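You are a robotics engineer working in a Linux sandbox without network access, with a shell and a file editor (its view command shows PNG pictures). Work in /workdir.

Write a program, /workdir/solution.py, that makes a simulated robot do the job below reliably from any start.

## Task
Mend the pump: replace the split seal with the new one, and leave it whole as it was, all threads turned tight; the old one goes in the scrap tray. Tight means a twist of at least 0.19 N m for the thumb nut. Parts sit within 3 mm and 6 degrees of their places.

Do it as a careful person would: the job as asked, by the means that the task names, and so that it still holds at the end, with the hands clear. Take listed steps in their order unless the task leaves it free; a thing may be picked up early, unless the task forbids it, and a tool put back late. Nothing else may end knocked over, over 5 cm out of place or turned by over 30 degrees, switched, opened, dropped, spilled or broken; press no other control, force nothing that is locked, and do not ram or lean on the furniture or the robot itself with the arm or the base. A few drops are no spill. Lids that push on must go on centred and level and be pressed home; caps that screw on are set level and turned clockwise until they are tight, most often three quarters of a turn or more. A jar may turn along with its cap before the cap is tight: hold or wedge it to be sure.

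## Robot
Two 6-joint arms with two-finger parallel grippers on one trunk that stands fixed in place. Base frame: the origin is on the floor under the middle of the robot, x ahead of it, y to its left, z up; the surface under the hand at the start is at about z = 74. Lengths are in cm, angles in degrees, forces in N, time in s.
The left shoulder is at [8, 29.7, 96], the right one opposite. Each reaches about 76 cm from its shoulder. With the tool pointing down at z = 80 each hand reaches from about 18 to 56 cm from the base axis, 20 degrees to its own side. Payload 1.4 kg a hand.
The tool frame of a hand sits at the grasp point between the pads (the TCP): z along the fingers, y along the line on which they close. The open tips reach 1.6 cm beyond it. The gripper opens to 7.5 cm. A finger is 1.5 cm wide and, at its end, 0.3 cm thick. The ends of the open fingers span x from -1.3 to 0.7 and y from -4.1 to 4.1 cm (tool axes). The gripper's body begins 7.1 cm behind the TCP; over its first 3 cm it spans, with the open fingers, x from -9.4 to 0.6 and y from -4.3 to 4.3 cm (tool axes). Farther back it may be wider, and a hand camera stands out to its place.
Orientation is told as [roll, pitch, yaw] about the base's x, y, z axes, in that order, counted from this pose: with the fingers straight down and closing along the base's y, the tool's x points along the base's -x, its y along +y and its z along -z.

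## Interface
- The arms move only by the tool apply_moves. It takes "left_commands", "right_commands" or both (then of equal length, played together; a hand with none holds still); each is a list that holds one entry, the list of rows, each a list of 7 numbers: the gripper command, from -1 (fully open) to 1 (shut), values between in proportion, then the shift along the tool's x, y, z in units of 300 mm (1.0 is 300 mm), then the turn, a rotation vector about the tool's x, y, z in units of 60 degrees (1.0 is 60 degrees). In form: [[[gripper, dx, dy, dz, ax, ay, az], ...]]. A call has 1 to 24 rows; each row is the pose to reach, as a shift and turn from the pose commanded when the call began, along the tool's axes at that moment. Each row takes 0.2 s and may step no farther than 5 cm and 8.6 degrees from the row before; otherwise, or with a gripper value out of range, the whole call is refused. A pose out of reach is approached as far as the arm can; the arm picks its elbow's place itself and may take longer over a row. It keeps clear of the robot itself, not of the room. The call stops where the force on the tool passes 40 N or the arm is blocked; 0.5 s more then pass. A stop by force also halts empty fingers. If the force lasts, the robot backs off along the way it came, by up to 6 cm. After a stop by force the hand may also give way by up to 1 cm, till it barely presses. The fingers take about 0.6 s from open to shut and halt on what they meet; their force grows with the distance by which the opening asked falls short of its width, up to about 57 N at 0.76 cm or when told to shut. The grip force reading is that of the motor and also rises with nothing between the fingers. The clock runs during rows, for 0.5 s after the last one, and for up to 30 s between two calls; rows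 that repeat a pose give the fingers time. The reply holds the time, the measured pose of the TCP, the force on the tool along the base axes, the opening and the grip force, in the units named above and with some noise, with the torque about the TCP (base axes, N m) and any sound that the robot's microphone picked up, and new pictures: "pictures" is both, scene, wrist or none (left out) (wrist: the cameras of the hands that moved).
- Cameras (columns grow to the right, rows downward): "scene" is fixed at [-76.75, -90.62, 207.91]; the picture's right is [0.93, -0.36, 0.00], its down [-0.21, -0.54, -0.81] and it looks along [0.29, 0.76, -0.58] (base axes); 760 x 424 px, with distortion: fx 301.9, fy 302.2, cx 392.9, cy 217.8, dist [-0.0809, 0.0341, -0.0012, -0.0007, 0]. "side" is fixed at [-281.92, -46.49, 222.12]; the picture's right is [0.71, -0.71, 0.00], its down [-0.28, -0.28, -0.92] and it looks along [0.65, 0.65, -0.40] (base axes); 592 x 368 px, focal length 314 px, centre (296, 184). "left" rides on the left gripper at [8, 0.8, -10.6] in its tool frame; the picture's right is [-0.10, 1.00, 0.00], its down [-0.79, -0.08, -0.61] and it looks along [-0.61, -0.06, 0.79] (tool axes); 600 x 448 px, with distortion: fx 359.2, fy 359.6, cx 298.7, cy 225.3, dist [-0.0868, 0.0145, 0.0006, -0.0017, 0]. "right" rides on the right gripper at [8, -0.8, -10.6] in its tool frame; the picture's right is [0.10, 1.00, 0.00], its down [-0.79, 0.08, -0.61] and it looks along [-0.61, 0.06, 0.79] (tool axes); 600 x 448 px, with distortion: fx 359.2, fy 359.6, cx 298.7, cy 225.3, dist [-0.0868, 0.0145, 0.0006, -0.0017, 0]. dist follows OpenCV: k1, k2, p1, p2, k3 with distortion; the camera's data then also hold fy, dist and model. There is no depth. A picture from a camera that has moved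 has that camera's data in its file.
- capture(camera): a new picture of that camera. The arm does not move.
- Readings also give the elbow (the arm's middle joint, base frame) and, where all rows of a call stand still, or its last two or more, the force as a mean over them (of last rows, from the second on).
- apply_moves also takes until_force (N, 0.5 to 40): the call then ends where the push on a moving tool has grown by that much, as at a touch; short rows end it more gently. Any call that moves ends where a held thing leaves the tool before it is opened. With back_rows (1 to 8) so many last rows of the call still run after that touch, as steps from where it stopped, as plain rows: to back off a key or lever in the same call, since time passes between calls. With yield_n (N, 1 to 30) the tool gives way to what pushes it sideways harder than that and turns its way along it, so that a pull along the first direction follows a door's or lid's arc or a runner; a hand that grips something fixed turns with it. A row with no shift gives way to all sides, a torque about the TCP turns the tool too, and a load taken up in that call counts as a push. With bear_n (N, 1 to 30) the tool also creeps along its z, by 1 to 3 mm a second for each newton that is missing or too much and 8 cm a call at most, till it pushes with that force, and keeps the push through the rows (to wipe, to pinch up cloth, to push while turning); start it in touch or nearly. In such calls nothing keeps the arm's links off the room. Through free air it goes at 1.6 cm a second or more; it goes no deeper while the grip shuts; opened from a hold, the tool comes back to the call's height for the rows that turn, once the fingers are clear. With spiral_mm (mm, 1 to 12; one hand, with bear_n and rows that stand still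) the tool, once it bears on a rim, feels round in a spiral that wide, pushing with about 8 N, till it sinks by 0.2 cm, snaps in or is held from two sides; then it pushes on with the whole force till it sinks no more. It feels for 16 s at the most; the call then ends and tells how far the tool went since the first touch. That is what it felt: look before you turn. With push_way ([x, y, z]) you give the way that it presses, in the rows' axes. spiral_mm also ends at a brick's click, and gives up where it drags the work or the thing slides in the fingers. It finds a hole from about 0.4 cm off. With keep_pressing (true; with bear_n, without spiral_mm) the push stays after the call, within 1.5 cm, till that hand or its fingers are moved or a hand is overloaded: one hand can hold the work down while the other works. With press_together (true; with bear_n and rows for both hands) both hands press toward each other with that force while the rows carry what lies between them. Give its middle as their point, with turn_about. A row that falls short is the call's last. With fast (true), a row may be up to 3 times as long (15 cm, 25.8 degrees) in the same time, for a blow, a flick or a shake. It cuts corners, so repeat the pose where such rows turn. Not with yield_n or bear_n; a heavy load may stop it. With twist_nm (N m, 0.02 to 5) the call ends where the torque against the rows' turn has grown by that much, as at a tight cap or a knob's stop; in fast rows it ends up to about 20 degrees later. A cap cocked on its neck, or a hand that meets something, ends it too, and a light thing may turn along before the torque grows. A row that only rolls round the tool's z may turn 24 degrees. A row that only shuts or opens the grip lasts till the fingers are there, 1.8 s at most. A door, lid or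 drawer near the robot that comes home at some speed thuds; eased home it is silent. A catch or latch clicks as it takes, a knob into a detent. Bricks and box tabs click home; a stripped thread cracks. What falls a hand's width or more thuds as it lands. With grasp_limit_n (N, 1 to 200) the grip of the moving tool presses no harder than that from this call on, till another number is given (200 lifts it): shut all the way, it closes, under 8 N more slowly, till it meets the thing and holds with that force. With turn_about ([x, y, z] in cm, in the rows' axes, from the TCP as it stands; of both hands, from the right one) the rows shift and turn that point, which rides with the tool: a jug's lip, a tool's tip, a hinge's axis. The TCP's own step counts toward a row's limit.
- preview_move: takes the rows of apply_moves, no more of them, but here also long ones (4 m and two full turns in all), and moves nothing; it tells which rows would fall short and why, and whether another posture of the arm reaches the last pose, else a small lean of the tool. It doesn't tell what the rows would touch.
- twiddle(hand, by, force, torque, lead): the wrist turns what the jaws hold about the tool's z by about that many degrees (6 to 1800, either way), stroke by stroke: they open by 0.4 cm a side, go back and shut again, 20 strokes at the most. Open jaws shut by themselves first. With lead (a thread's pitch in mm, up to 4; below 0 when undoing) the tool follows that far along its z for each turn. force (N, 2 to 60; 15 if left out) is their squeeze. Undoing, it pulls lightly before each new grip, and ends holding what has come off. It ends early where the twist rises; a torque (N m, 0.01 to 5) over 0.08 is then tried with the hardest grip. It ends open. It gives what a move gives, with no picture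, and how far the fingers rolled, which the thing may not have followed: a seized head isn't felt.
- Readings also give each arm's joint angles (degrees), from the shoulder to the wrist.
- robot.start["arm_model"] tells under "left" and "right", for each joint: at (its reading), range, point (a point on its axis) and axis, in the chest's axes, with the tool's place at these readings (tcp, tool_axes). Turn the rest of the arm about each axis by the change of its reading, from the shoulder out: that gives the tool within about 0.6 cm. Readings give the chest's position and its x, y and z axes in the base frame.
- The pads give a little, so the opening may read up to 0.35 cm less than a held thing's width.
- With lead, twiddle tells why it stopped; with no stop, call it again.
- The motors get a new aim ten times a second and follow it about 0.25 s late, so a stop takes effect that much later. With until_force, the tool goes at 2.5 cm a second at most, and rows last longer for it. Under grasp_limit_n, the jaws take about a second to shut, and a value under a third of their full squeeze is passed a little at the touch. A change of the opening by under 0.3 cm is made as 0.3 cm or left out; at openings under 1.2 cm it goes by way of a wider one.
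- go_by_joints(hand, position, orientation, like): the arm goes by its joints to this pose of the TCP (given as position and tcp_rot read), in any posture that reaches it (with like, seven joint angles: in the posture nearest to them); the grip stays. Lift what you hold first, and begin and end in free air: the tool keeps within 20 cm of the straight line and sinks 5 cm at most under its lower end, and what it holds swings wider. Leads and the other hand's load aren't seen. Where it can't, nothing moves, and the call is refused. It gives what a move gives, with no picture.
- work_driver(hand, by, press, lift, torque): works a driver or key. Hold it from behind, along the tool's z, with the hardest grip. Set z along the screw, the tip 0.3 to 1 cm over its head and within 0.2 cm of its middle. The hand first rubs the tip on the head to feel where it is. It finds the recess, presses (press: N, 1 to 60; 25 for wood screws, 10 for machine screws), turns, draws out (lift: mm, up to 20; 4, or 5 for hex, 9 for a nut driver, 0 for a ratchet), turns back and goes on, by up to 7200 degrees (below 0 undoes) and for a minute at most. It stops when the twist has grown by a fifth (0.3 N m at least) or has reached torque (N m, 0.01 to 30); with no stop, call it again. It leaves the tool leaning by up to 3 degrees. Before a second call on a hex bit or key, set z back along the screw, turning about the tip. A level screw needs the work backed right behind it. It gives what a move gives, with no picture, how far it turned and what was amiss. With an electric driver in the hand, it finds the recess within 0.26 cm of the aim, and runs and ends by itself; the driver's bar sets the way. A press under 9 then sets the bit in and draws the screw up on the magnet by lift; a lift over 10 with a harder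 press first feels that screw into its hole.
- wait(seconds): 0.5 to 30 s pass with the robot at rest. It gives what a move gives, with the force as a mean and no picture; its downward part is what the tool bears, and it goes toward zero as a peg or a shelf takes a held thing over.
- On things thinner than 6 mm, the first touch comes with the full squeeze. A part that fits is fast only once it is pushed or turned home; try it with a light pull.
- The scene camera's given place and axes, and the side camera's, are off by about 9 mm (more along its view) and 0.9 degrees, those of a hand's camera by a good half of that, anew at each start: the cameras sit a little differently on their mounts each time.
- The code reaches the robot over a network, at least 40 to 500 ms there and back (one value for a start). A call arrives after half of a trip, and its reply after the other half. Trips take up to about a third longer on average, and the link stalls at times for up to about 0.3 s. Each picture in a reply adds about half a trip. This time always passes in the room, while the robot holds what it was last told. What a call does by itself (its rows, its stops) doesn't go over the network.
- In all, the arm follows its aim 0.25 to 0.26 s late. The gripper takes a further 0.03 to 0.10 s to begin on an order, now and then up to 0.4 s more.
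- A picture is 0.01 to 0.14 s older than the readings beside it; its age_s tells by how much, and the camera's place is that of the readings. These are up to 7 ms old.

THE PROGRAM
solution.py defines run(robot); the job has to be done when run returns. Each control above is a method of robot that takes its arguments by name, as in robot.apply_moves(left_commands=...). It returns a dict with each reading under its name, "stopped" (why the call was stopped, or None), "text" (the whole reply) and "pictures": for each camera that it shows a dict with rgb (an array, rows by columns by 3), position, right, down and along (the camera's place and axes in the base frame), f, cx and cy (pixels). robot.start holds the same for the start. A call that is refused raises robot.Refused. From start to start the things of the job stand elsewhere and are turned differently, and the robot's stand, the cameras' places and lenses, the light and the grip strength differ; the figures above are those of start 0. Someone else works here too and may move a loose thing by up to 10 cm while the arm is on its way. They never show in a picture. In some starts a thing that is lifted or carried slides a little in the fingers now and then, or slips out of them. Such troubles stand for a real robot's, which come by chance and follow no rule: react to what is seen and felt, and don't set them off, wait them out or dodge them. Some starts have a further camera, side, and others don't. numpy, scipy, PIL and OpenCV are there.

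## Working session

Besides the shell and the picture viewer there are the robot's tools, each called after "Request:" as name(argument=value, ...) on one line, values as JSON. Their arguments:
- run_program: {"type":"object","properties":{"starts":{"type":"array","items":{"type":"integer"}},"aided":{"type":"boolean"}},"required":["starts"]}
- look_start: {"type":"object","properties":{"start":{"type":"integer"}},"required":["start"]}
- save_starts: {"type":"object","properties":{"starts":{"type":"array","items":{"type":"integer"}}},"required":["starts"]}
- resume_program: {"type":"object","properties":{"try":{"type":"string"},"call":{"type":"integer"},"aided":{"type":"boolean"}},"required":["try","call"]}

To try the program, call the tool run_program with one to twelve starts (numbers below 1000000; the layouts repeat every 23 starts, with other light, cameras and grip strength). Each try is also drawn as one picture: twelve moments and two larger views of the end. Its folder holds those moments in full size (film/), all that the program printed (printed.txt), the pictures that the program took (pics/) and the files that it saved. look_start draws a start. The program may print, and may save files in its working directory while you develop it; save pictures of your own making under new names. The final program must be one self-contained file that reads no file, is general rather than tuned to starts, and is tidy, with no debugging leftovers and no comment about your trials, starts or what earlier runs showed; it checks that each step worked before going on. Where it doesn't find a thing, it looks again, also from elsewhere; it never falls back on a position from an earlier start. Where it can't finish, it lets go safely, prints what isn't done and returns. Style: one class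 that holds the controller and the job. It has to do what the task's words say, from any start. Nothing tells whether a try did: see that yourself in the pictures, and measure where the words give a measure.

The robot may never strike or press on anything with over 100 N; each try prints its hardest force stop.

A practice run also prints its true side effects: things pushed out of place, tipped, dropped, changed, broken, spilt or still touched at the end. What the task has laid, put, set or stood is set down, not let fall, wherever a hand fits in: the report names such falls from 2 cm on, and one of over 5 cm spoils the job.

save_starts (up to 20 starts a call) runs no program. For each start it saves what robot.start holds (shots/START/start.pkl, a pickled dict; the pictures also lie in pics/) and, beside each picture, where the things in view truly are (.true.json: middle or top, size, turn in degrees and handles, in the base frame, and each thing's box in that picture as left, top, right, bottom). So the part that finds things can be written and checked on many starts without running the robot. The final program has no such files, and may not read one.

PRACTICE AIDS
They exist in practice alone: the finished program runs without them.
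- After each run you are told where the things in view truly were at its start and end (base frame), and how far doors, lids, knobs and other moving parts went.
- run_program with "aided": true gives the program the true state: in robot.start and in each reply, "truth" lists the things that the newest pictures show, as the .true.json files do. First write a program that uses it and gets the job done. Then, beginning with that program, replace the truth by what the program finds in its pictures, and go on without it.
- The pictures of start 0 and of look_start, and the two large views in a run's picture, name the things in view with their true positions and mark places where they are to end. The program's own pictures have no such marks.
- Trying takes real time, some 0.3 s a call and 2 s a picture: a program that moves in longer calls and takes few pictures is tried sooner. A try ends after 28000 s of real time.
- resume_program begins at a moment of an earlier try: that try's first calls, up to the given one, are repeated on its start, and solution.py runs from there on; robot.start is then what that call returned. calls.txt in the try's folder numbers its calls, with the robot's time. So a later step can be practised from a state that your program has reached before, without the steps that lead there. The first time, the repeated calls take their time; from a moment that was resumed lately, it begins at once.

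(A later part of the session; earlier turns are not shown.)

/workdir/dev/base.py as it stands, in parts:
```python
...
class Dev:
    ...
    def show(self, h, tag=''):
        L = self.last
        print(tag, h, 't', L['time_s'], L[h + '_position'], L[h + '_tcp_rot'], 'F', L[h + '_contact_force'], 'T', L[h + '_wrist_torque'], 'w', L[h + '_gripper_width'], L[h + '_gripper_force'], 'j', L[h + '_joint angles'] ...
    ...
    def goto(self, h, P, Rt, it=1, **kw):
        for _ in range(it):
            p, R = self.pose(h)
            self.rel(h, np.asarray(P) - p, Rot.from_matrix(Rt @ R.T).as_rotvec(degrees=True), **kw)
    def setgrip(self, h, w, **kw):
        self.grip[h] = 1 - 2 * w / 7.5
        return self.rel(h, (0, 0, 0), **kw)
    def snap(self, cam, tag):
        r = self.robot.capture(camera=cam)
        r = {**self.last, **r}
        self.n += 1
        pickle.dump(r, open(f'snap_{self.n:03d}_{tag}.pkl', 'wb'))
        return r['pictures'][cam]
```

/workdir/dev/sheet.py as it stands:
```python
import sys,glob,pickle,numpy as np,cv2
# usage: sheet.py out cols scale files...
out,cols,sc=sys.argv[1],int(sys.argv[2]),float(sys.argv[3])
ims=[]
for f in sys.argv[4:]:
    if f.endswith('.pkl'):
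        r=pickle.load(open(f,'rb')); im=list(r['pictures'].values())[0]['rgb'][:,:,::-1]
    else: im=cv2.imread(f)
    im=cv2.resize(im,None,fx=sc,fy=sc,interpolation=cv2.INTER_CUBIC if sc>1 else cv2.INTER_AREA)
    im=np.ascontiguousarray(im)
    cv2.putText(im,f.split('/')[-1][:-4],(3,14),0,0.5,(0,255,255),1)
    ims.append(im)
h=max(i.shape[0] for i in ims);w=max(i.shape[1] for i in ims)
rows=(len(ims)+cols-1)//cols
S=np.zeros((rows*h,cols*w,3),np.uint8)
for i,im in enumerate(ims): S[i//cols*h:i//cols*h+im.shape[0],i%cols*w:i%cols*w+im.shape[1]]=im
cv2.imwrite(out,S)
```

View /workdir/pics/a.png

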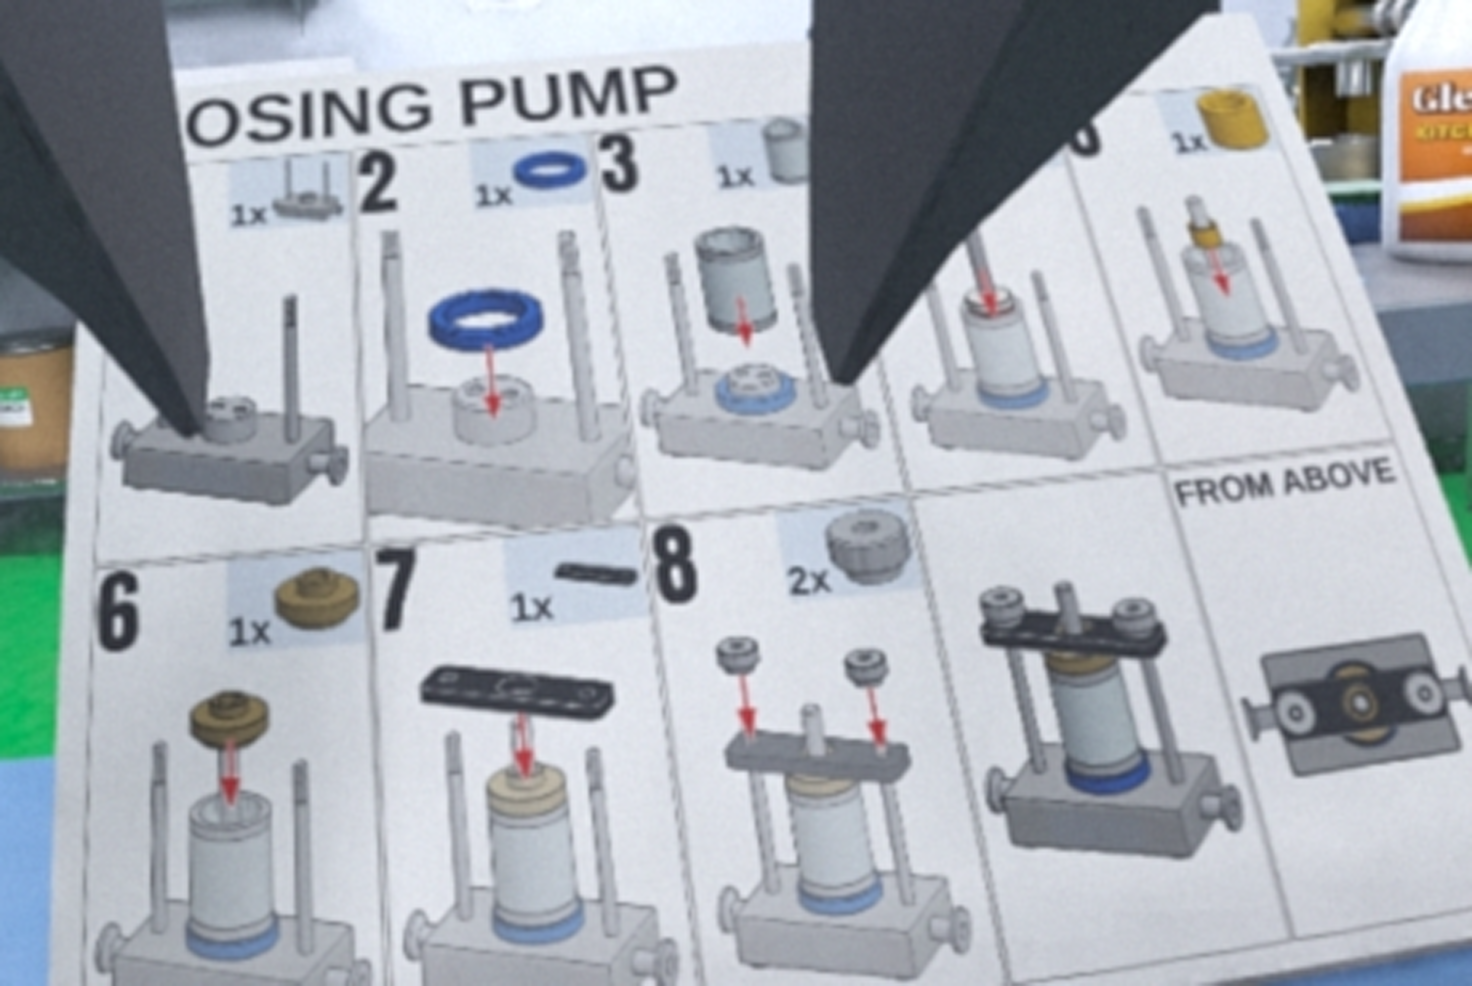

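View /workdir/pics/b.png

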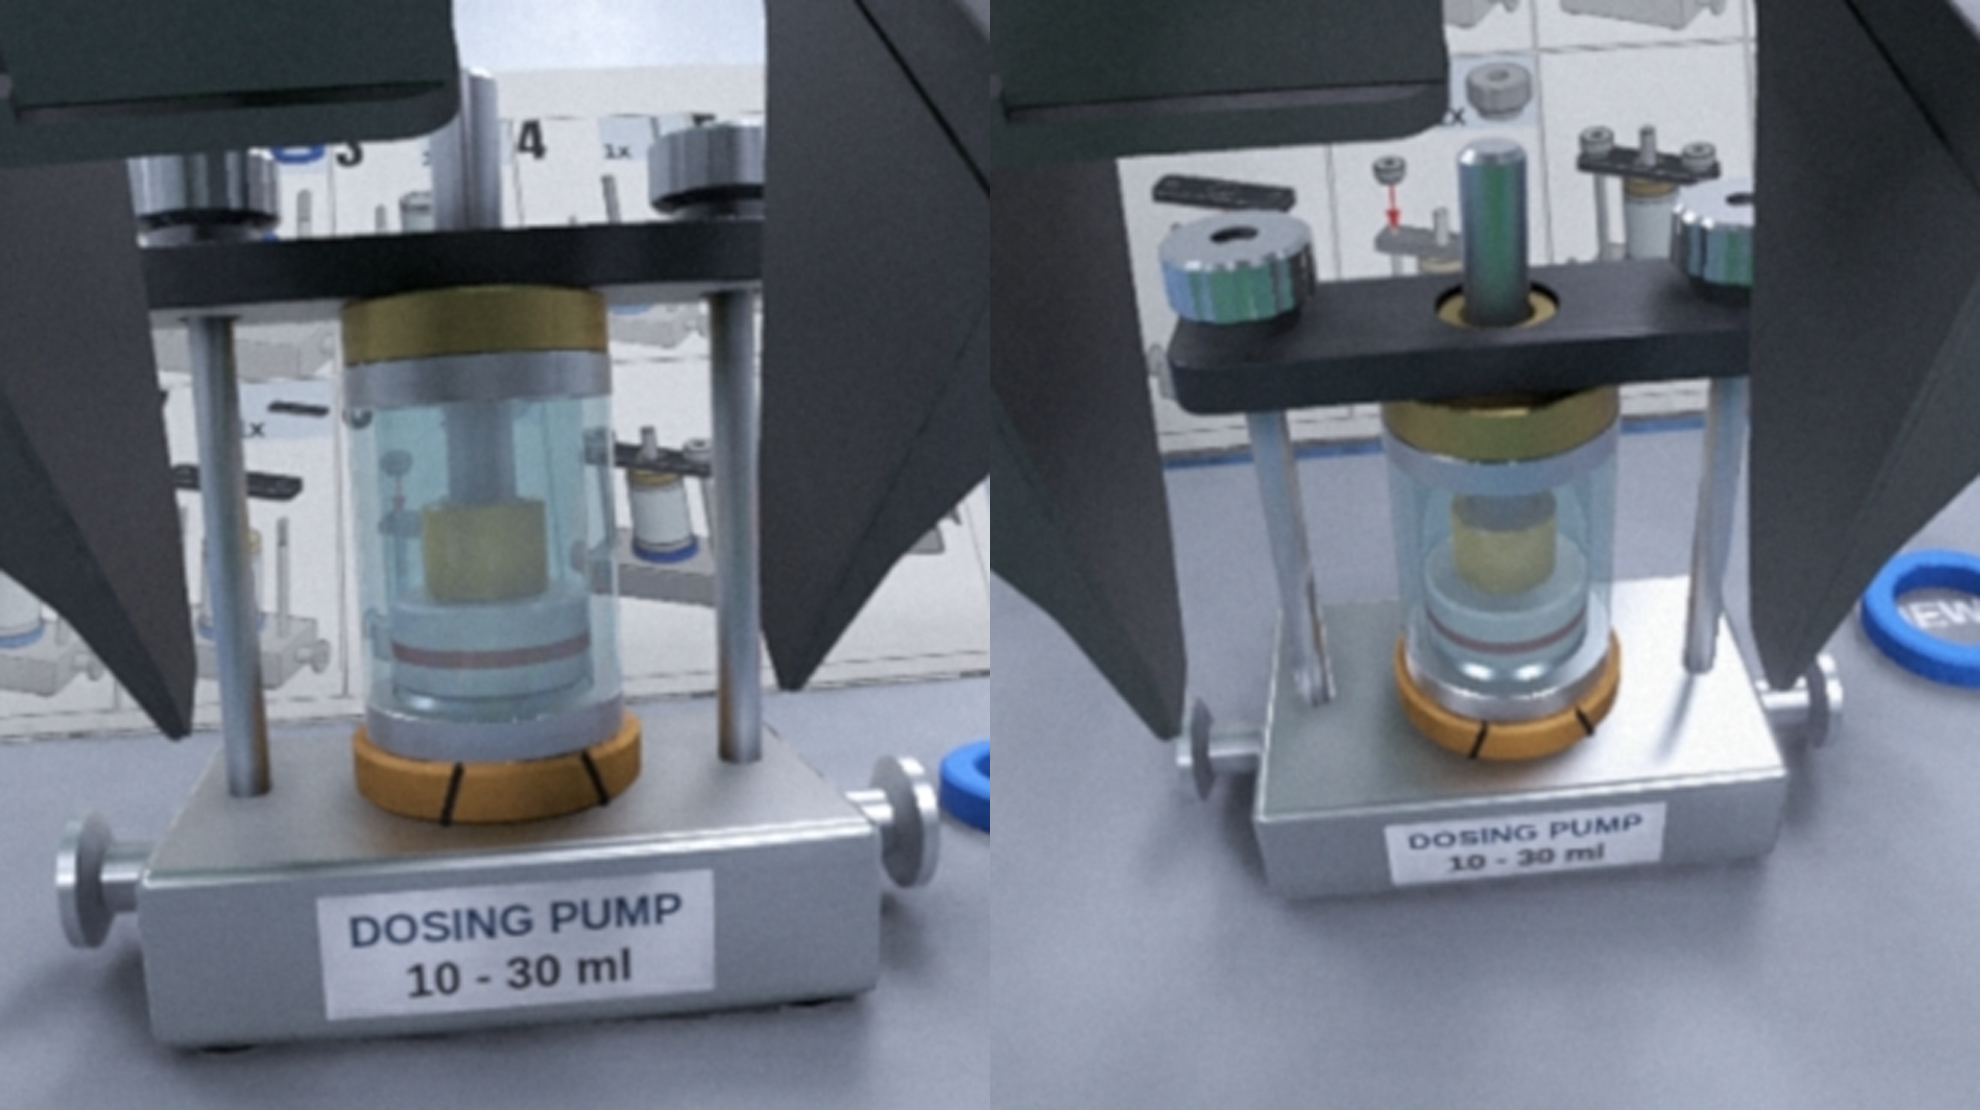

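```bash
cd /workdir; cat > dev/kin.py <<'EOF'
import numpy as np, pickle
from scipy.spatial.transform import Rotation as Rot
from scipy.optimize import least_squares
DOWN = np.diag([-1.0, 1.0, -1.0])
def rpy(r): return Rot.from_euler('xyz', r, degrees=True).as_matrix() @ DOWN
class Kin:
    def __init__(s, start, h):
        m=start['arm_model'][h]; k=[0,1,3,4,5,6]
        s.at=np.array(m['at'])[k]; s.rng=np.array(m['range'])[k]; s.pt=np.array(m['point'])[k]+start['chest position']
        s.ax=np.array(m['axis'])[k]; s.ax/=np.linalg.norm(s.ax,axis=1)[:,None]
        s.tcp=np.array(m['tcp'])+start['chest position']; s.R0=np.array(m['tool_axes']).T
        s.R0=Rot.from_matrix(s.R0).as_matrix()
    def fk(s,q,jac=False):
        R=np.eye(3);t=np.zeros(3);A=[];P=[]
        for i in range(6):
            A.append(R@s.ax[i]);P.append(R@s.pt[i]+t)
            Ri=Rot.from_rotvec(s.ax[i]*np.radians(q[i]-s.at[i])).as_matrix()
            t=t+R@(s.pt[i]-Ri@s.pt[i]);R=R@Ri
        p=R@s.tcp+t
        if jac: return p,R@s.R0,np.array([np.r_[np.cross(a,p-c),a] for a,c in zip(A,P)]).T
        return p,R@s.R0
    def ik(s,P,Rt,q0=None,margin=0):
        q=np.array(s.at if q0 is None else q0,float)
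        lo,hi=s.rng[:,0]+margin,s.rng[:,1]-margin
        q=np.clip(q,lo,hi)
        for it in range(60):
            p,R,J=s.fk(q,True)
            e=np.r_[P-p,Rot.from_matrix(Rt@R.T).as_rotvec()*10]
            if np.abs(e).max()<1e-3: break
            J=J*np.r_[1,1,1,10,10,10][:,None]
            dq=np.degrees(np.linalg.solve(J.T@J+0.5*np.eye(6),J.T@e))
            q=np.clip(q+dq*min(1,15/np.abs(dq).max()),lo,hi)
        return q,np.linalg.norm(e)
EOF
python3 - <<'EOF'
import sys; sys.path.insert(0,'dev')
from kin import *
np.set_printoptions(precision=1,suppress=True,linewidth=160)
st=pickle.load(open('shots/0/start.pkl','rb'))
K=Kin(st,'left')
print(K.fk([14.9,46.6,33.2,84.9,93.7,14.2]))
for P in [(49,20.5,88.6),(49,11.5,88.6),(49,6.5,88.6),(49,1.5,88.6),(44,-3.5,88.6),(49,6,95),(49,6,98),(49,6,79),(58,-20.5,79),(58.9,8.7,76),(49.7,-13.9,76)]:
    out=[]
    for yaw in range(-150,151,15):
        q,e=K.ik(np.array(P),rpy([0,0,yaw]),[20,40,60,70,90,np.clip(20+yaw,-110,110)])
        out.append('%4.1f'%e if e>0.05 else '  ok')
    print(P,' '.join(out))
print(list(range(-150,151,15)))
EOF
```

```text
(array([ 50.9,  18. , 100. ]), array([[-1. ,  0. ,  0.3],
       [ 0. ,  1. , -0. ],
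       [-0.3, -0. , -1. ]]))
(49, 20.5, 88.6)  2.9   ok   ok   ok   ok   ok   ok   ok   ok   ok   ok   ok   ok   ok   ok   ok   ok   ok  1.9  4.9  7.9
(49, 11.5, 88.6)  0.8   ok   ok   ok   ok   ok   ok  2.1  2.5  2.5  1.9   ok   ok   ok   ok   ok   ok  1.1  4.1  7.1 10.1
(49, 6.5, 88.6)   ok   ok   ok   ok  2.5  0.9  0.9  1.3  1.4  1.4  1.0  0.9  2.5   ok   ok   ok   ok  2.2  5.2  8.2 11.1
(49, 1.5, 88.6)   ok  1.9  0.6  1.9  1.6  1.9  2.0  2.0  2.1  2.0  1.9  1.8  1.4  0.9  2.4   ok  0.2  3.2  6.2  9.2 12.1
(44, -3.5, 88.6)   ok  0.4  3.2  1.7  1.2  1.5  1.8  1.9  1.9  1.9  1.7  1.4  0.8  2.4   ok   ok  1.8  4.8  7.7 10.7 13.7
(49, 6, 95)  1.8  5.3  3.3  1.9  3.3  3.8  3.8  3.7  3.7  3.7  3.8  3.9  3.5  1.9  3.3  5.6  2.1  2.3  5.3  8.3 11.3
(49, 6, 98)  7.5  4.1  3.2  4.5  5.0  4.7  4.5  4.4  4.3  4.3  4.5  4.7  5.0  4.7  3.3  4.5  7.4  5.6  5.3  8.0 11.2
(49, 6, 79)   ok   ok   ok   ok   ok   ok   ok  0.1  0.2  0.1   ok   ok   ok   ok   ok   ok   ok  2.3  5.3  8.3 11.3
(58, -20.5, 79)  8.7  9.2  9.7 10.2 10.6 10.9 11.1 11.2 11.1 10.9 10.6 10.2  9.8  9.3  8.8  8.4  9.1 10.6 13.0 15.6 18.0
(58.9, 8.7, 76)  1.4  1.0  1.6  2.2  2.7  3.2  3.5  3.7  3.8  3.8  3.7  3.5  3.2  2.7  2.2  1.6  1.0  1.2  4.0  6.9  9.9
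(49.7, -13.9, 76)  3.5  4.0  4.3  5.2  5.9  6.2  6.3  6.3  6.2  6.0  5.7  5.3  4.9  4.4  3.8  3.1  4.1  6.8  9.4 11.8 14.7
[-150, -135, -120, -105, -90, -75, -60, -45, -30, -15, 0, 15, 30, 45, 60, 75, 90, 105, 120, 135, 150]
```

```bash
cd /workdir; cat > dev/ov.py <<'EOF'
import numpy as np,cv2,pickle
def proj(c,P):
    P=np.asarray(P,float)-c['position']
    x=P@c['right'];y=P@c['down'];z=P@c['along']
    x=x/z;y=y/z;k1,k2,p1,p2,k3=c['dist'];r=x*x+y*y;g=1+k1*r+k2*r*r+k3*r**3
    return np.stack([c['f']*(x*g+2*p1*x*y+p2*(r+2*x*x))+c['cx'],c['fy']*(y*g+p1*(r+2*y*y)+2*p2*x*y)+c['cy']],-1)
EOF
python3 - <<'EOF'
import sys; sys.path.insert(0,'dev')
from ov import *
import glob
ims=[]
a=np.linspace(0,2*np.pi,60)
def circ(c,r): return np.array(c)+np.c_[r*np.cos(a),r*np.sin(a),0*a]
for f in sorted(glob.glob('runs/003_start0/snap*'))[:5]+['runs/003_start0/snap_009_i.pkl']:
    c=pickle.load(open(f,'rb'))['pictures']['left']
    im=np.ascontiguousarray(c['rgb'][:,:,::-1])
    for P in [circ((49,20.5,89),1.35),circ((49,11.5,89),1.35),circ((49,16,90.2),.6),circ((49,16,79),2.6),circ((52.9,2.8,75.8),2.6),np.array([[47.3,10.1,87.4],[50.7,10.1,87.4],[50.7,21.9,87.4],[47.3,21.9,87.4],[47.3,10.1,87.4]])]:
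        cv2.polylines(im,[(proj(c,P)*16).astype(np.int32)],False,(0,0,255),1,16,4)
    ims.append(im)
cv2.imwrite('pics/a.png',np.vstack([np.hstack(ims[:3]),np.hstack(ims[3:])]))
EOF
```

```text
(no output)
```

View /workdir/pics/a.png

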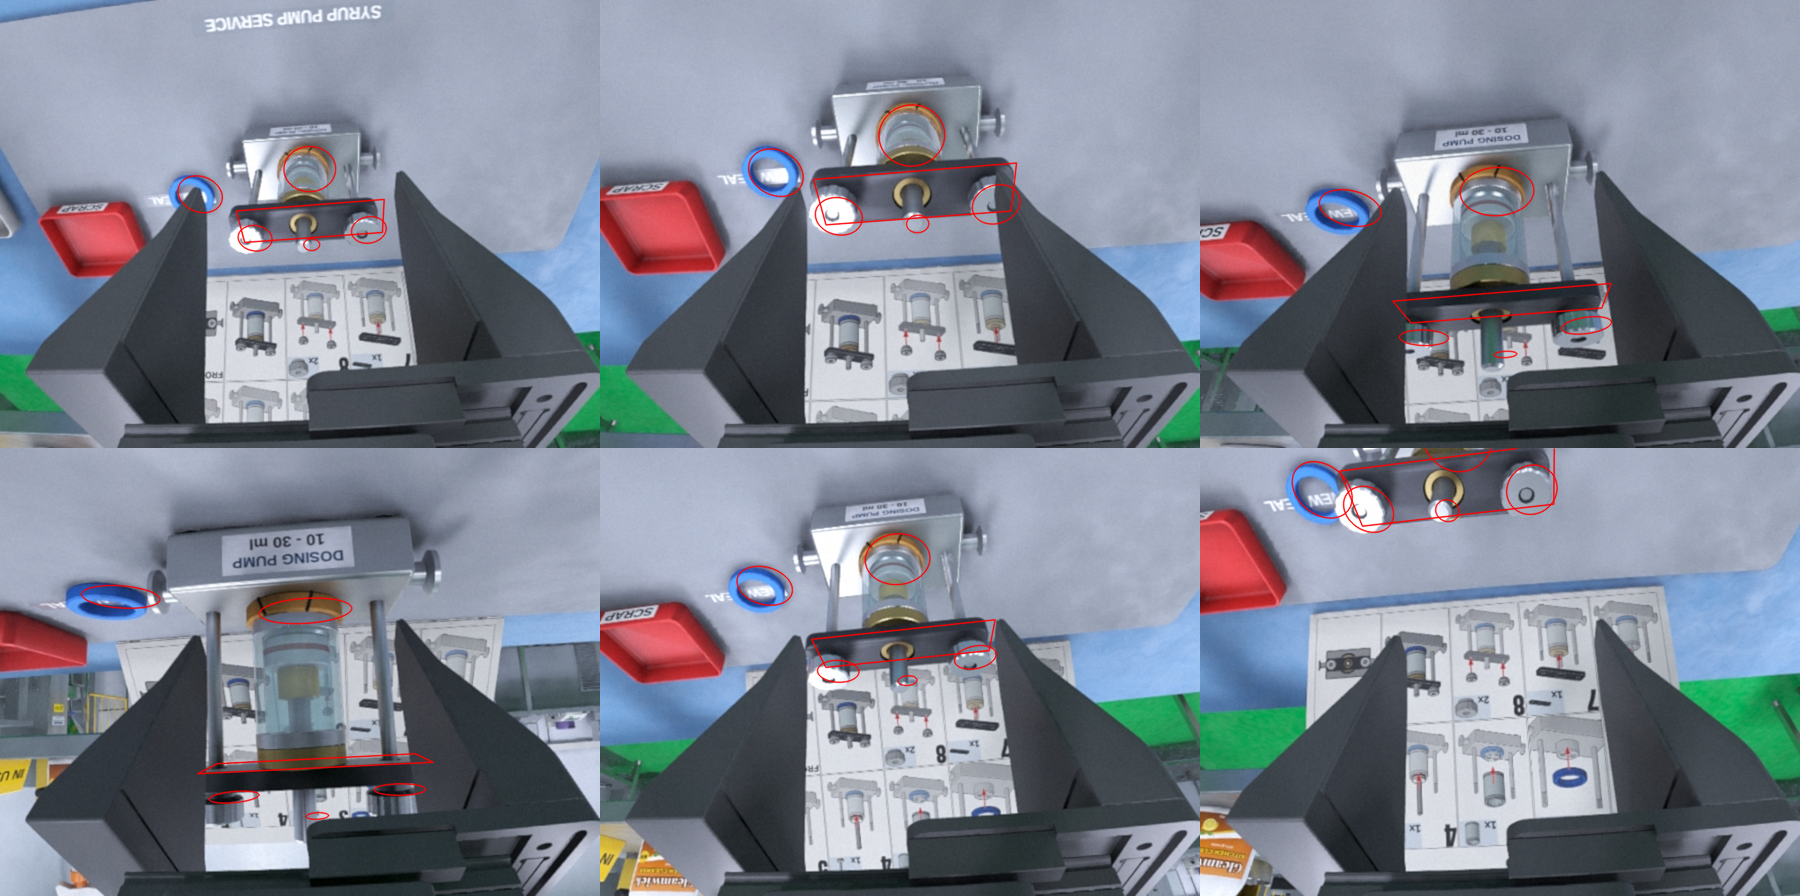

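```bash
cd /workdir; cat > dev/e2.py <<'EOF'
def ori(yaw, tilt):
    return rpy([0, -tilt, yaw])
def run(robot):
    d = Dev(robot)
    c = np.array([49, 16, 0.])
    h = 'left'
    d.goto(h, (38, 32, 88), ori(0, 0))
    for w in (7.5, 6, 4.5, 3, 1.5, 0, 7.5):
        d.setgrip(h, w, hold=3); d.show(h, 'w'); d.snap(h, f'w{w}')
    d.goto(h, (30, 4, 92), ori(0, 0))
    d.goto('right', (30, -16, 95), ori(0, 0))
    d.goto('right', (32, -8, 100), ori(80, 45)); d.show('right'); d.snap('right', 'g1')
    d.goto(h, (30, 2, 92), ori(-60, 0)); d.snap('right', 'g2')
    d.goto(h, (30, 4, 94), ori(80, 0)); d.snap('right', 'g3')
    d.goto(h, (30, 6, 98), ori(-90, 45)); d.snap('right', 'g4')
    d.setgrip(h, 2, hold=3); d.snap('right', 'g5')
    d.setgrip(h, 7.5, hold=3)
    d.goto('right', (30, -25, 98), ori(0, 0))
    d.goto(h, (35, 16, 98), ori(0, 10))
    for P, yaw, tilt in [((-8, 0, 94), 0, 10), ((-5, 0, 93), 0, 20), ((-3, 0, 93), 0, 20), ((-4, 4.5, 92), 0, 20), ((-4, -4.5, 92), 0, 20), ((-4, 2, 93), -30, 20), ((-3, 4, 93), -60, 20), ((0, 5, 94), -90, 15),
                         ((-4, -2, 93), 30, 20), ((-3, -4, 93), 55, 15), ((-8, 0, 92), 0, 35), ((-8, 0, 86), 0, 40), ((-8, 0, 81), 0, 40), ((-5, 0, 81), 0, 40), ((-9, 3, 83), -25, 35), ((-9, -3, 83), 25, 35), ((-12, 0, 85), 0, 15), ((-14, 0, 92), 0, 15)]:
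        d.goto(h, c + P, ori(yaw, tilt))
        d.show(h, 'v')
        d.snap(h, 'v')
EOF
cat dev/base.py dev/e2.py > solution.py
```

```text
(no output)
```

Request:
run_program(starts=[0])

```text
start 0: the program ran to its end; ended at 71 s after 66 calls; force stops 0; side effects: none; picture: runs/004_start0/film.png
truly, at the start (base frame, cm): new seal middle [52.9, 2.8, 75.3], turned 132.0 degrees; pump cylinder middle [49.0, 16.0, 82.2], turned -90.0 degrees; pump piston middle [49.0, 16.0, 85.0], turned -90.0 degrees; stroke spacer middle [49.0, 16.0, 82.2], turned -90.0 degrees; guide bush middle [49.0, 16.0, 86.0], turned -90.0 degrees; pump yoke middle [49.0, 16.0, 86.9], turned -90.0 degrees; thumb nut middle [49.0, 20.5, 88.2], turned -90.0 degrees; split seal middle [49.0, 16.0, 78.5], turned -90.0 degrees; scrap tray top [58.0, -10.5, 75.2], turned -90.0 degrees; orange cloth middle [44.4, -32.3, 76.5], its own corners [[53.0, -29.8, 74.5], [51.2, -36.8, 74.5], [47.8, -36.5, 75.0], [38.3, -24.0, 74.5]], 26% lying open; cloth tray middle [46.0, -32.5, 75.2], turned -90.0 degrees; scrap tray middle [58.0, -10.5, 76.2], turned -90.0 degrees; valve block middle [49.0, 16.0, 81.8], turned -90.0 degrees; service board middle [49.0, 16.0, 74.4], turned -90.0 degrees
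truly, at the end (base frame, cm): new seal middle [52.9, 2.8, 75.3], turned 132.0 degrees; pump cylinder middle [49.0, 16.0, 82.2], turned -90.0 degrees; pump piston middle [49.0, 16.0, 85.0], turned -90.0 degrees; stroke spacer middle [49.0, 16.0, 82.2], turned -90.0 degrees; guide bush middle [49.0, 16.0, 86.0], turned -90.0 degrees; pump yoke middle [49.0, 16.0, 86.9], turned -90.0 degrees; thumb nut middle [49.0, 20.5, 88.2], turned -90.0 degrees; thumb nut middle [49.0, 11.5, 88.2], turned -90.0 degrees; split seal middle [49.0, 16.0, 78.5], turned -90.0 degrees; scrap tray top [58.0, -10.5, 75.2], turned -90.0 degrees; valve block middle [49.0, 16.0, 81.8], turned -90.0 degrees; service board middle [49.0, 16.0, 74.4], turned -90.0 degrees; orange cloth middle [44.4, -32.3, 76.5], its own corners [[53.0, -29.8, 74.5], [51.2, -36.8, 74.5], [47.8, -36.5, 75.0], [38.3, -24.0, 74.5]], 26% lying open; cloth tray middle [46.0, -32.5, 75.2], turned -90.0 degrees; scrap tray middle [58.0, -10.5, 76.2], turned -90.0 degrees; pump leaflet middle [76.4, 16.3, 87.3], turned -90.0 degrees
truly, parts that move: pink mailer front wall turns from 90 (shut) to 0 (open) degrees: 0 at the start, 0 to 0 on the way, 0 at the end
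 [46.22, 15.72, 93.76] [-0.6, -21.8, 0.1] F [1.0, -0.4, 0.3] T [-0.02, 0.07, -0.03] w 7.5 0.0 j [20.3, 24.4, 0.0, 84.6, 50.3, 96.9, 19.0] None
v left t 46.2 [44.75, 20.91, 90.94] [1.4, -18.2, -0.3] F [-0.5, 0.6, -0.4] T [0.01, 0.02, 0.07] w 7.5 0.1 j [14.1, 22.4, 0.0, 93.4, 46.9, 95.6, 13.2] None
v left t 47.9 [45.26, 11.44, 93.09] [-1.4, -21.5, -0.1] F [0.6, 0.2, 0.4] T [-0.05, 0.06, -0.05] w 7.5 0.0 j [26.0, 26.5, 0.0, 83.0, 50.4, 98.0, 24.2] None
v left t 49.5 [45.12, 17.94, 92.33] [0.5, -19.0, -29.7] F [5.2, -1.5, 0.0] T [0.02, -0.03, 0.06] w 7.5 0.1 j [16.9, 23.1, 0.0, 89.3, 48.9, 86.3, -12.1] None
v left t 51.3 [45.74, 20.07, 93.67] [1.1, -20.6, -60.1] F [-7.0, 0.6, -1.1] T [-0.01, -0.11, 0.05] w 7.5 0.1 j [12.5, 23.5, 0.0, 85.5, 56.0, 75.7, -45.5] None
v left t 52.9 [48.97, 20.76, 94.08] [-0.1, -15.6, -90.1] F [-6.3, 1.2, -1.7] T [-0.01, -0.05, 0.03] w 7.5 0.0 j [11.8, 38.3, 0.0, 61.0, 77.5, 74.7, -77.9] None
v left t 57.3 [44.96, 14.32, 92.32] [0.3, -19.1, 29.4] F [-4.2, 2.6, -2.5] T [-0.1, -0.03, -0.09] w 7.5 0.1 j [23.4, 28.7, 0.0, 80.6, 59.1, 105.3, 51.2] None
v left t 58.8 [46.12, 12.25, 93.75] [-0.7, -16.1, 55.4] F [-6.6, 4.2, -1.7] T [0.01, -0.04, -0.06] w 7.5 0.0 j [24.3, 37.2, 0.0, 63.7, 75.5, 105.7, 79.1] None
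v left t 61.2 [40.9, 15.81, 91.29] [0.8, -33.0, 0.2] F [0.6, -0.9, 0.7] T [0.04, -0.03, 0.08] w 7.5 0.0 j [26.1, 7.2, 0.0, 115.4, 27.5, 104.7, 22.6] None
v left t 62.5 [41.15, 15.78, 86.84] [-1.7, -41.1, 0.7] F [0.8, -1.2, 1.2] T [0.03, 0.05, 0.05] w 7.5 0.0 j [26.6, 7.2, 0.0, 130.6, 3.7, 105.9, 21.1] None
v left t 63.6 [41.09, 15.82, 80.94] [-0.1, -39.9, -0.2] F [0.9, 0.1, 2.3] T [0.0, 0.11, -0.02] w 7.5 0.1 j [27.0, 17.4, 0.0, 134.4, -8.5, 106.7, 21.2] None
v left t 64.5 [43.76, 16.09, 80.89] [0.6, -40.5, -0.4] F [-3.7, 1.3, 1.0] T [-0.04, -0.06, 0.06] w 7.5 0.0 j [24.8, 21.3, 0.0, 129.2, -8.2, 106.1, 19.1] None
v left t 66.0 [40.33, 19.06, 82.64] [0.0, -34.6, -24.7] F [3.0, -1.8, -1.5] T [0.0, -0.11, 0.07] w 7.5 0.1 j [16.3, 11.7, 0.0, 134.1, -0.1, 85.2, -6.9] None
v left t 68.2 [39.79, 13.08, 83.33] [-0.6, -34.9, 24.7] F [-2.0, 2.6, 0.3] T [-0.06, -0.04, -0.09] w 7.5 0.0 j [34.1, 19.9, 0.0, 118.8, 21.0, 118.9, 53.3] None
v left t 69.9 [36.78, 15.97, 84.45] [1.0, -14.8, 0.2] F [-3.4, 2.1, -1.8] T [-0.05, -0.08, -0.01] w 7.5 0.1 j [24.9, 18.2, 0.0, 114.5, 34.3, 97.1, 24.5] None
v left t 71.1 [35.26, 16.37, 91.68] [0.5, -14.4, 0.1] F [1.7, 0.3, -2.0] T [-0.01, -0.12, -0.01] w 7.5 0.0 j [25.1, 9.4, 0.0, 108.0, 49.8, 96.5, 24.5] None
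```

```bash
cd /workdir; python3 dev/sheet.py pics/s.png 3 1 runs/004_start0/snap_00[146]*.pkl runs/004_start0/snap*_g*.pkl runs/004_start0/snap_015*
```

```text
(no output)
```

View /workdir/pics/s.png

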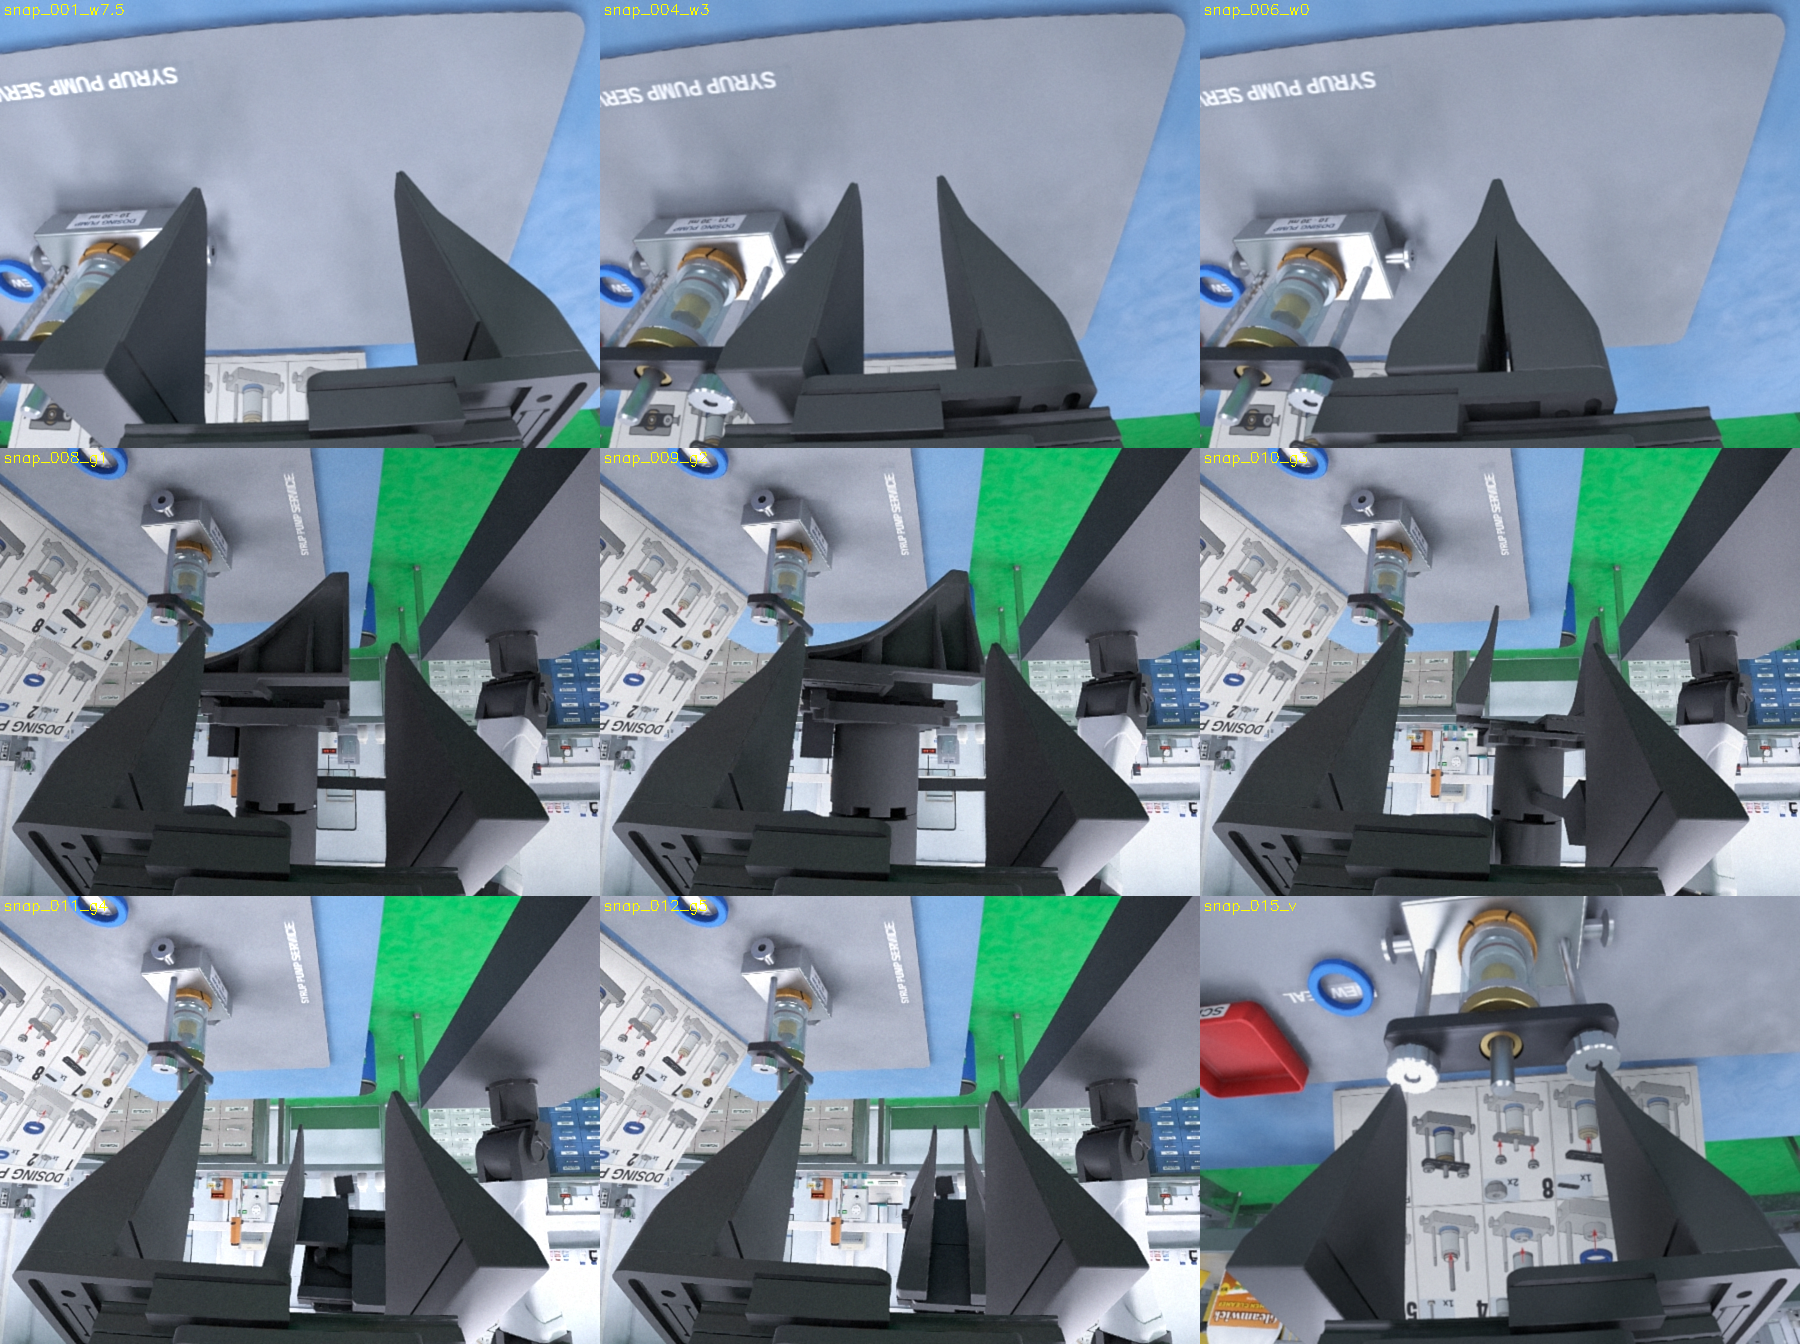

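```bash
cd /workdir; cat > dev/zoom.py <<'EOF'
import pickle,cv2,numpy as np
def load(f):
    r=pickle.load(open(f,'rb')); return r,list(r['pictures'].values())[0]
def zoom(im,u0,u1,v0,v1,s,gamma=1,grid=20):
    a=cv2.resize(np.ascontiguousarray(im[v0:v1,u0:u1,::-1]),None,fx=s,fy=s,interpolation=cv2.INTER_CUBIC)
    a=(255*(a/255.)**gamma).astype(np.uint8)
    if grid:
      for u in range((u0//grid+1)*grid,u1,grid):
        x=int((u-u0+.5)*s); cv2.line(a,(x,0),(x,8),(0,255,255)); cv2.putText(a,str(u),(x-12,20),0,.4,(0,255,255))
        for v in range((v0//grid+1)*grid,v1,grid): cv2.circle(a,(x,int((v-v0+.5)*s)),1,(0,255,255))
      for v in range((v0//grid+1)*grid,v1,grid):
        y=int((v-v0+.5)*s); cv2.line(a,(0,y),(8,y),(0,255,255)); cv2.putText(a,str(v),(10,y+4),0,.4,(0,255,255))
    return a
EOF
python3 - <<'EOF'
import sys; sys.path.insert(0,'dev')
from zoom import *
r,c=load('runs/004_start0/snap_008_g1.pkl')
a=zoom(c['rgb'],190,400,110,380,4,.5)
r,c=load('runs/004_start0/snap_003_w4.5.pkl')
b=zoom(c['rgb'],150,450,150,420,4,.5)
cv2.imwrite('pics/a.png',np.hstack([a,b]))
import glob
for f in sorted(glob.glob('runs/004_start0/snap_00[1-8]*')):
    r,c=load(f); print(r['left_gripper_width'],r['left_position'],r['left_tcp_rot'])
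EOF
```

```text
7.5 [37.8, 31.98, 88.33] [0.1, -0.5, 0.3]
5.99 [37.69, 32.02, 88.09] [0.1, 0.0, -0.1]
4.51 [37.7, 32.03, 88.09] [0.1, 0.0, -0.1]
3.0 [37.71, 32.03, 88.09] [0.1, 0.0, -0.1]
1.51 [37.71, 32.03, 88.09] [0.1, 0.0, -0.1]
0.0 [37.71, 32.03, 88.09] [0.1, 0.0, -0.1]
7.5 [37.72, 32.03, 88.09] [0.1, 0.0, -0.1]
7.5 [30.28, 3.75, 92.09] [-1.0, -0.4, -0.3]
```

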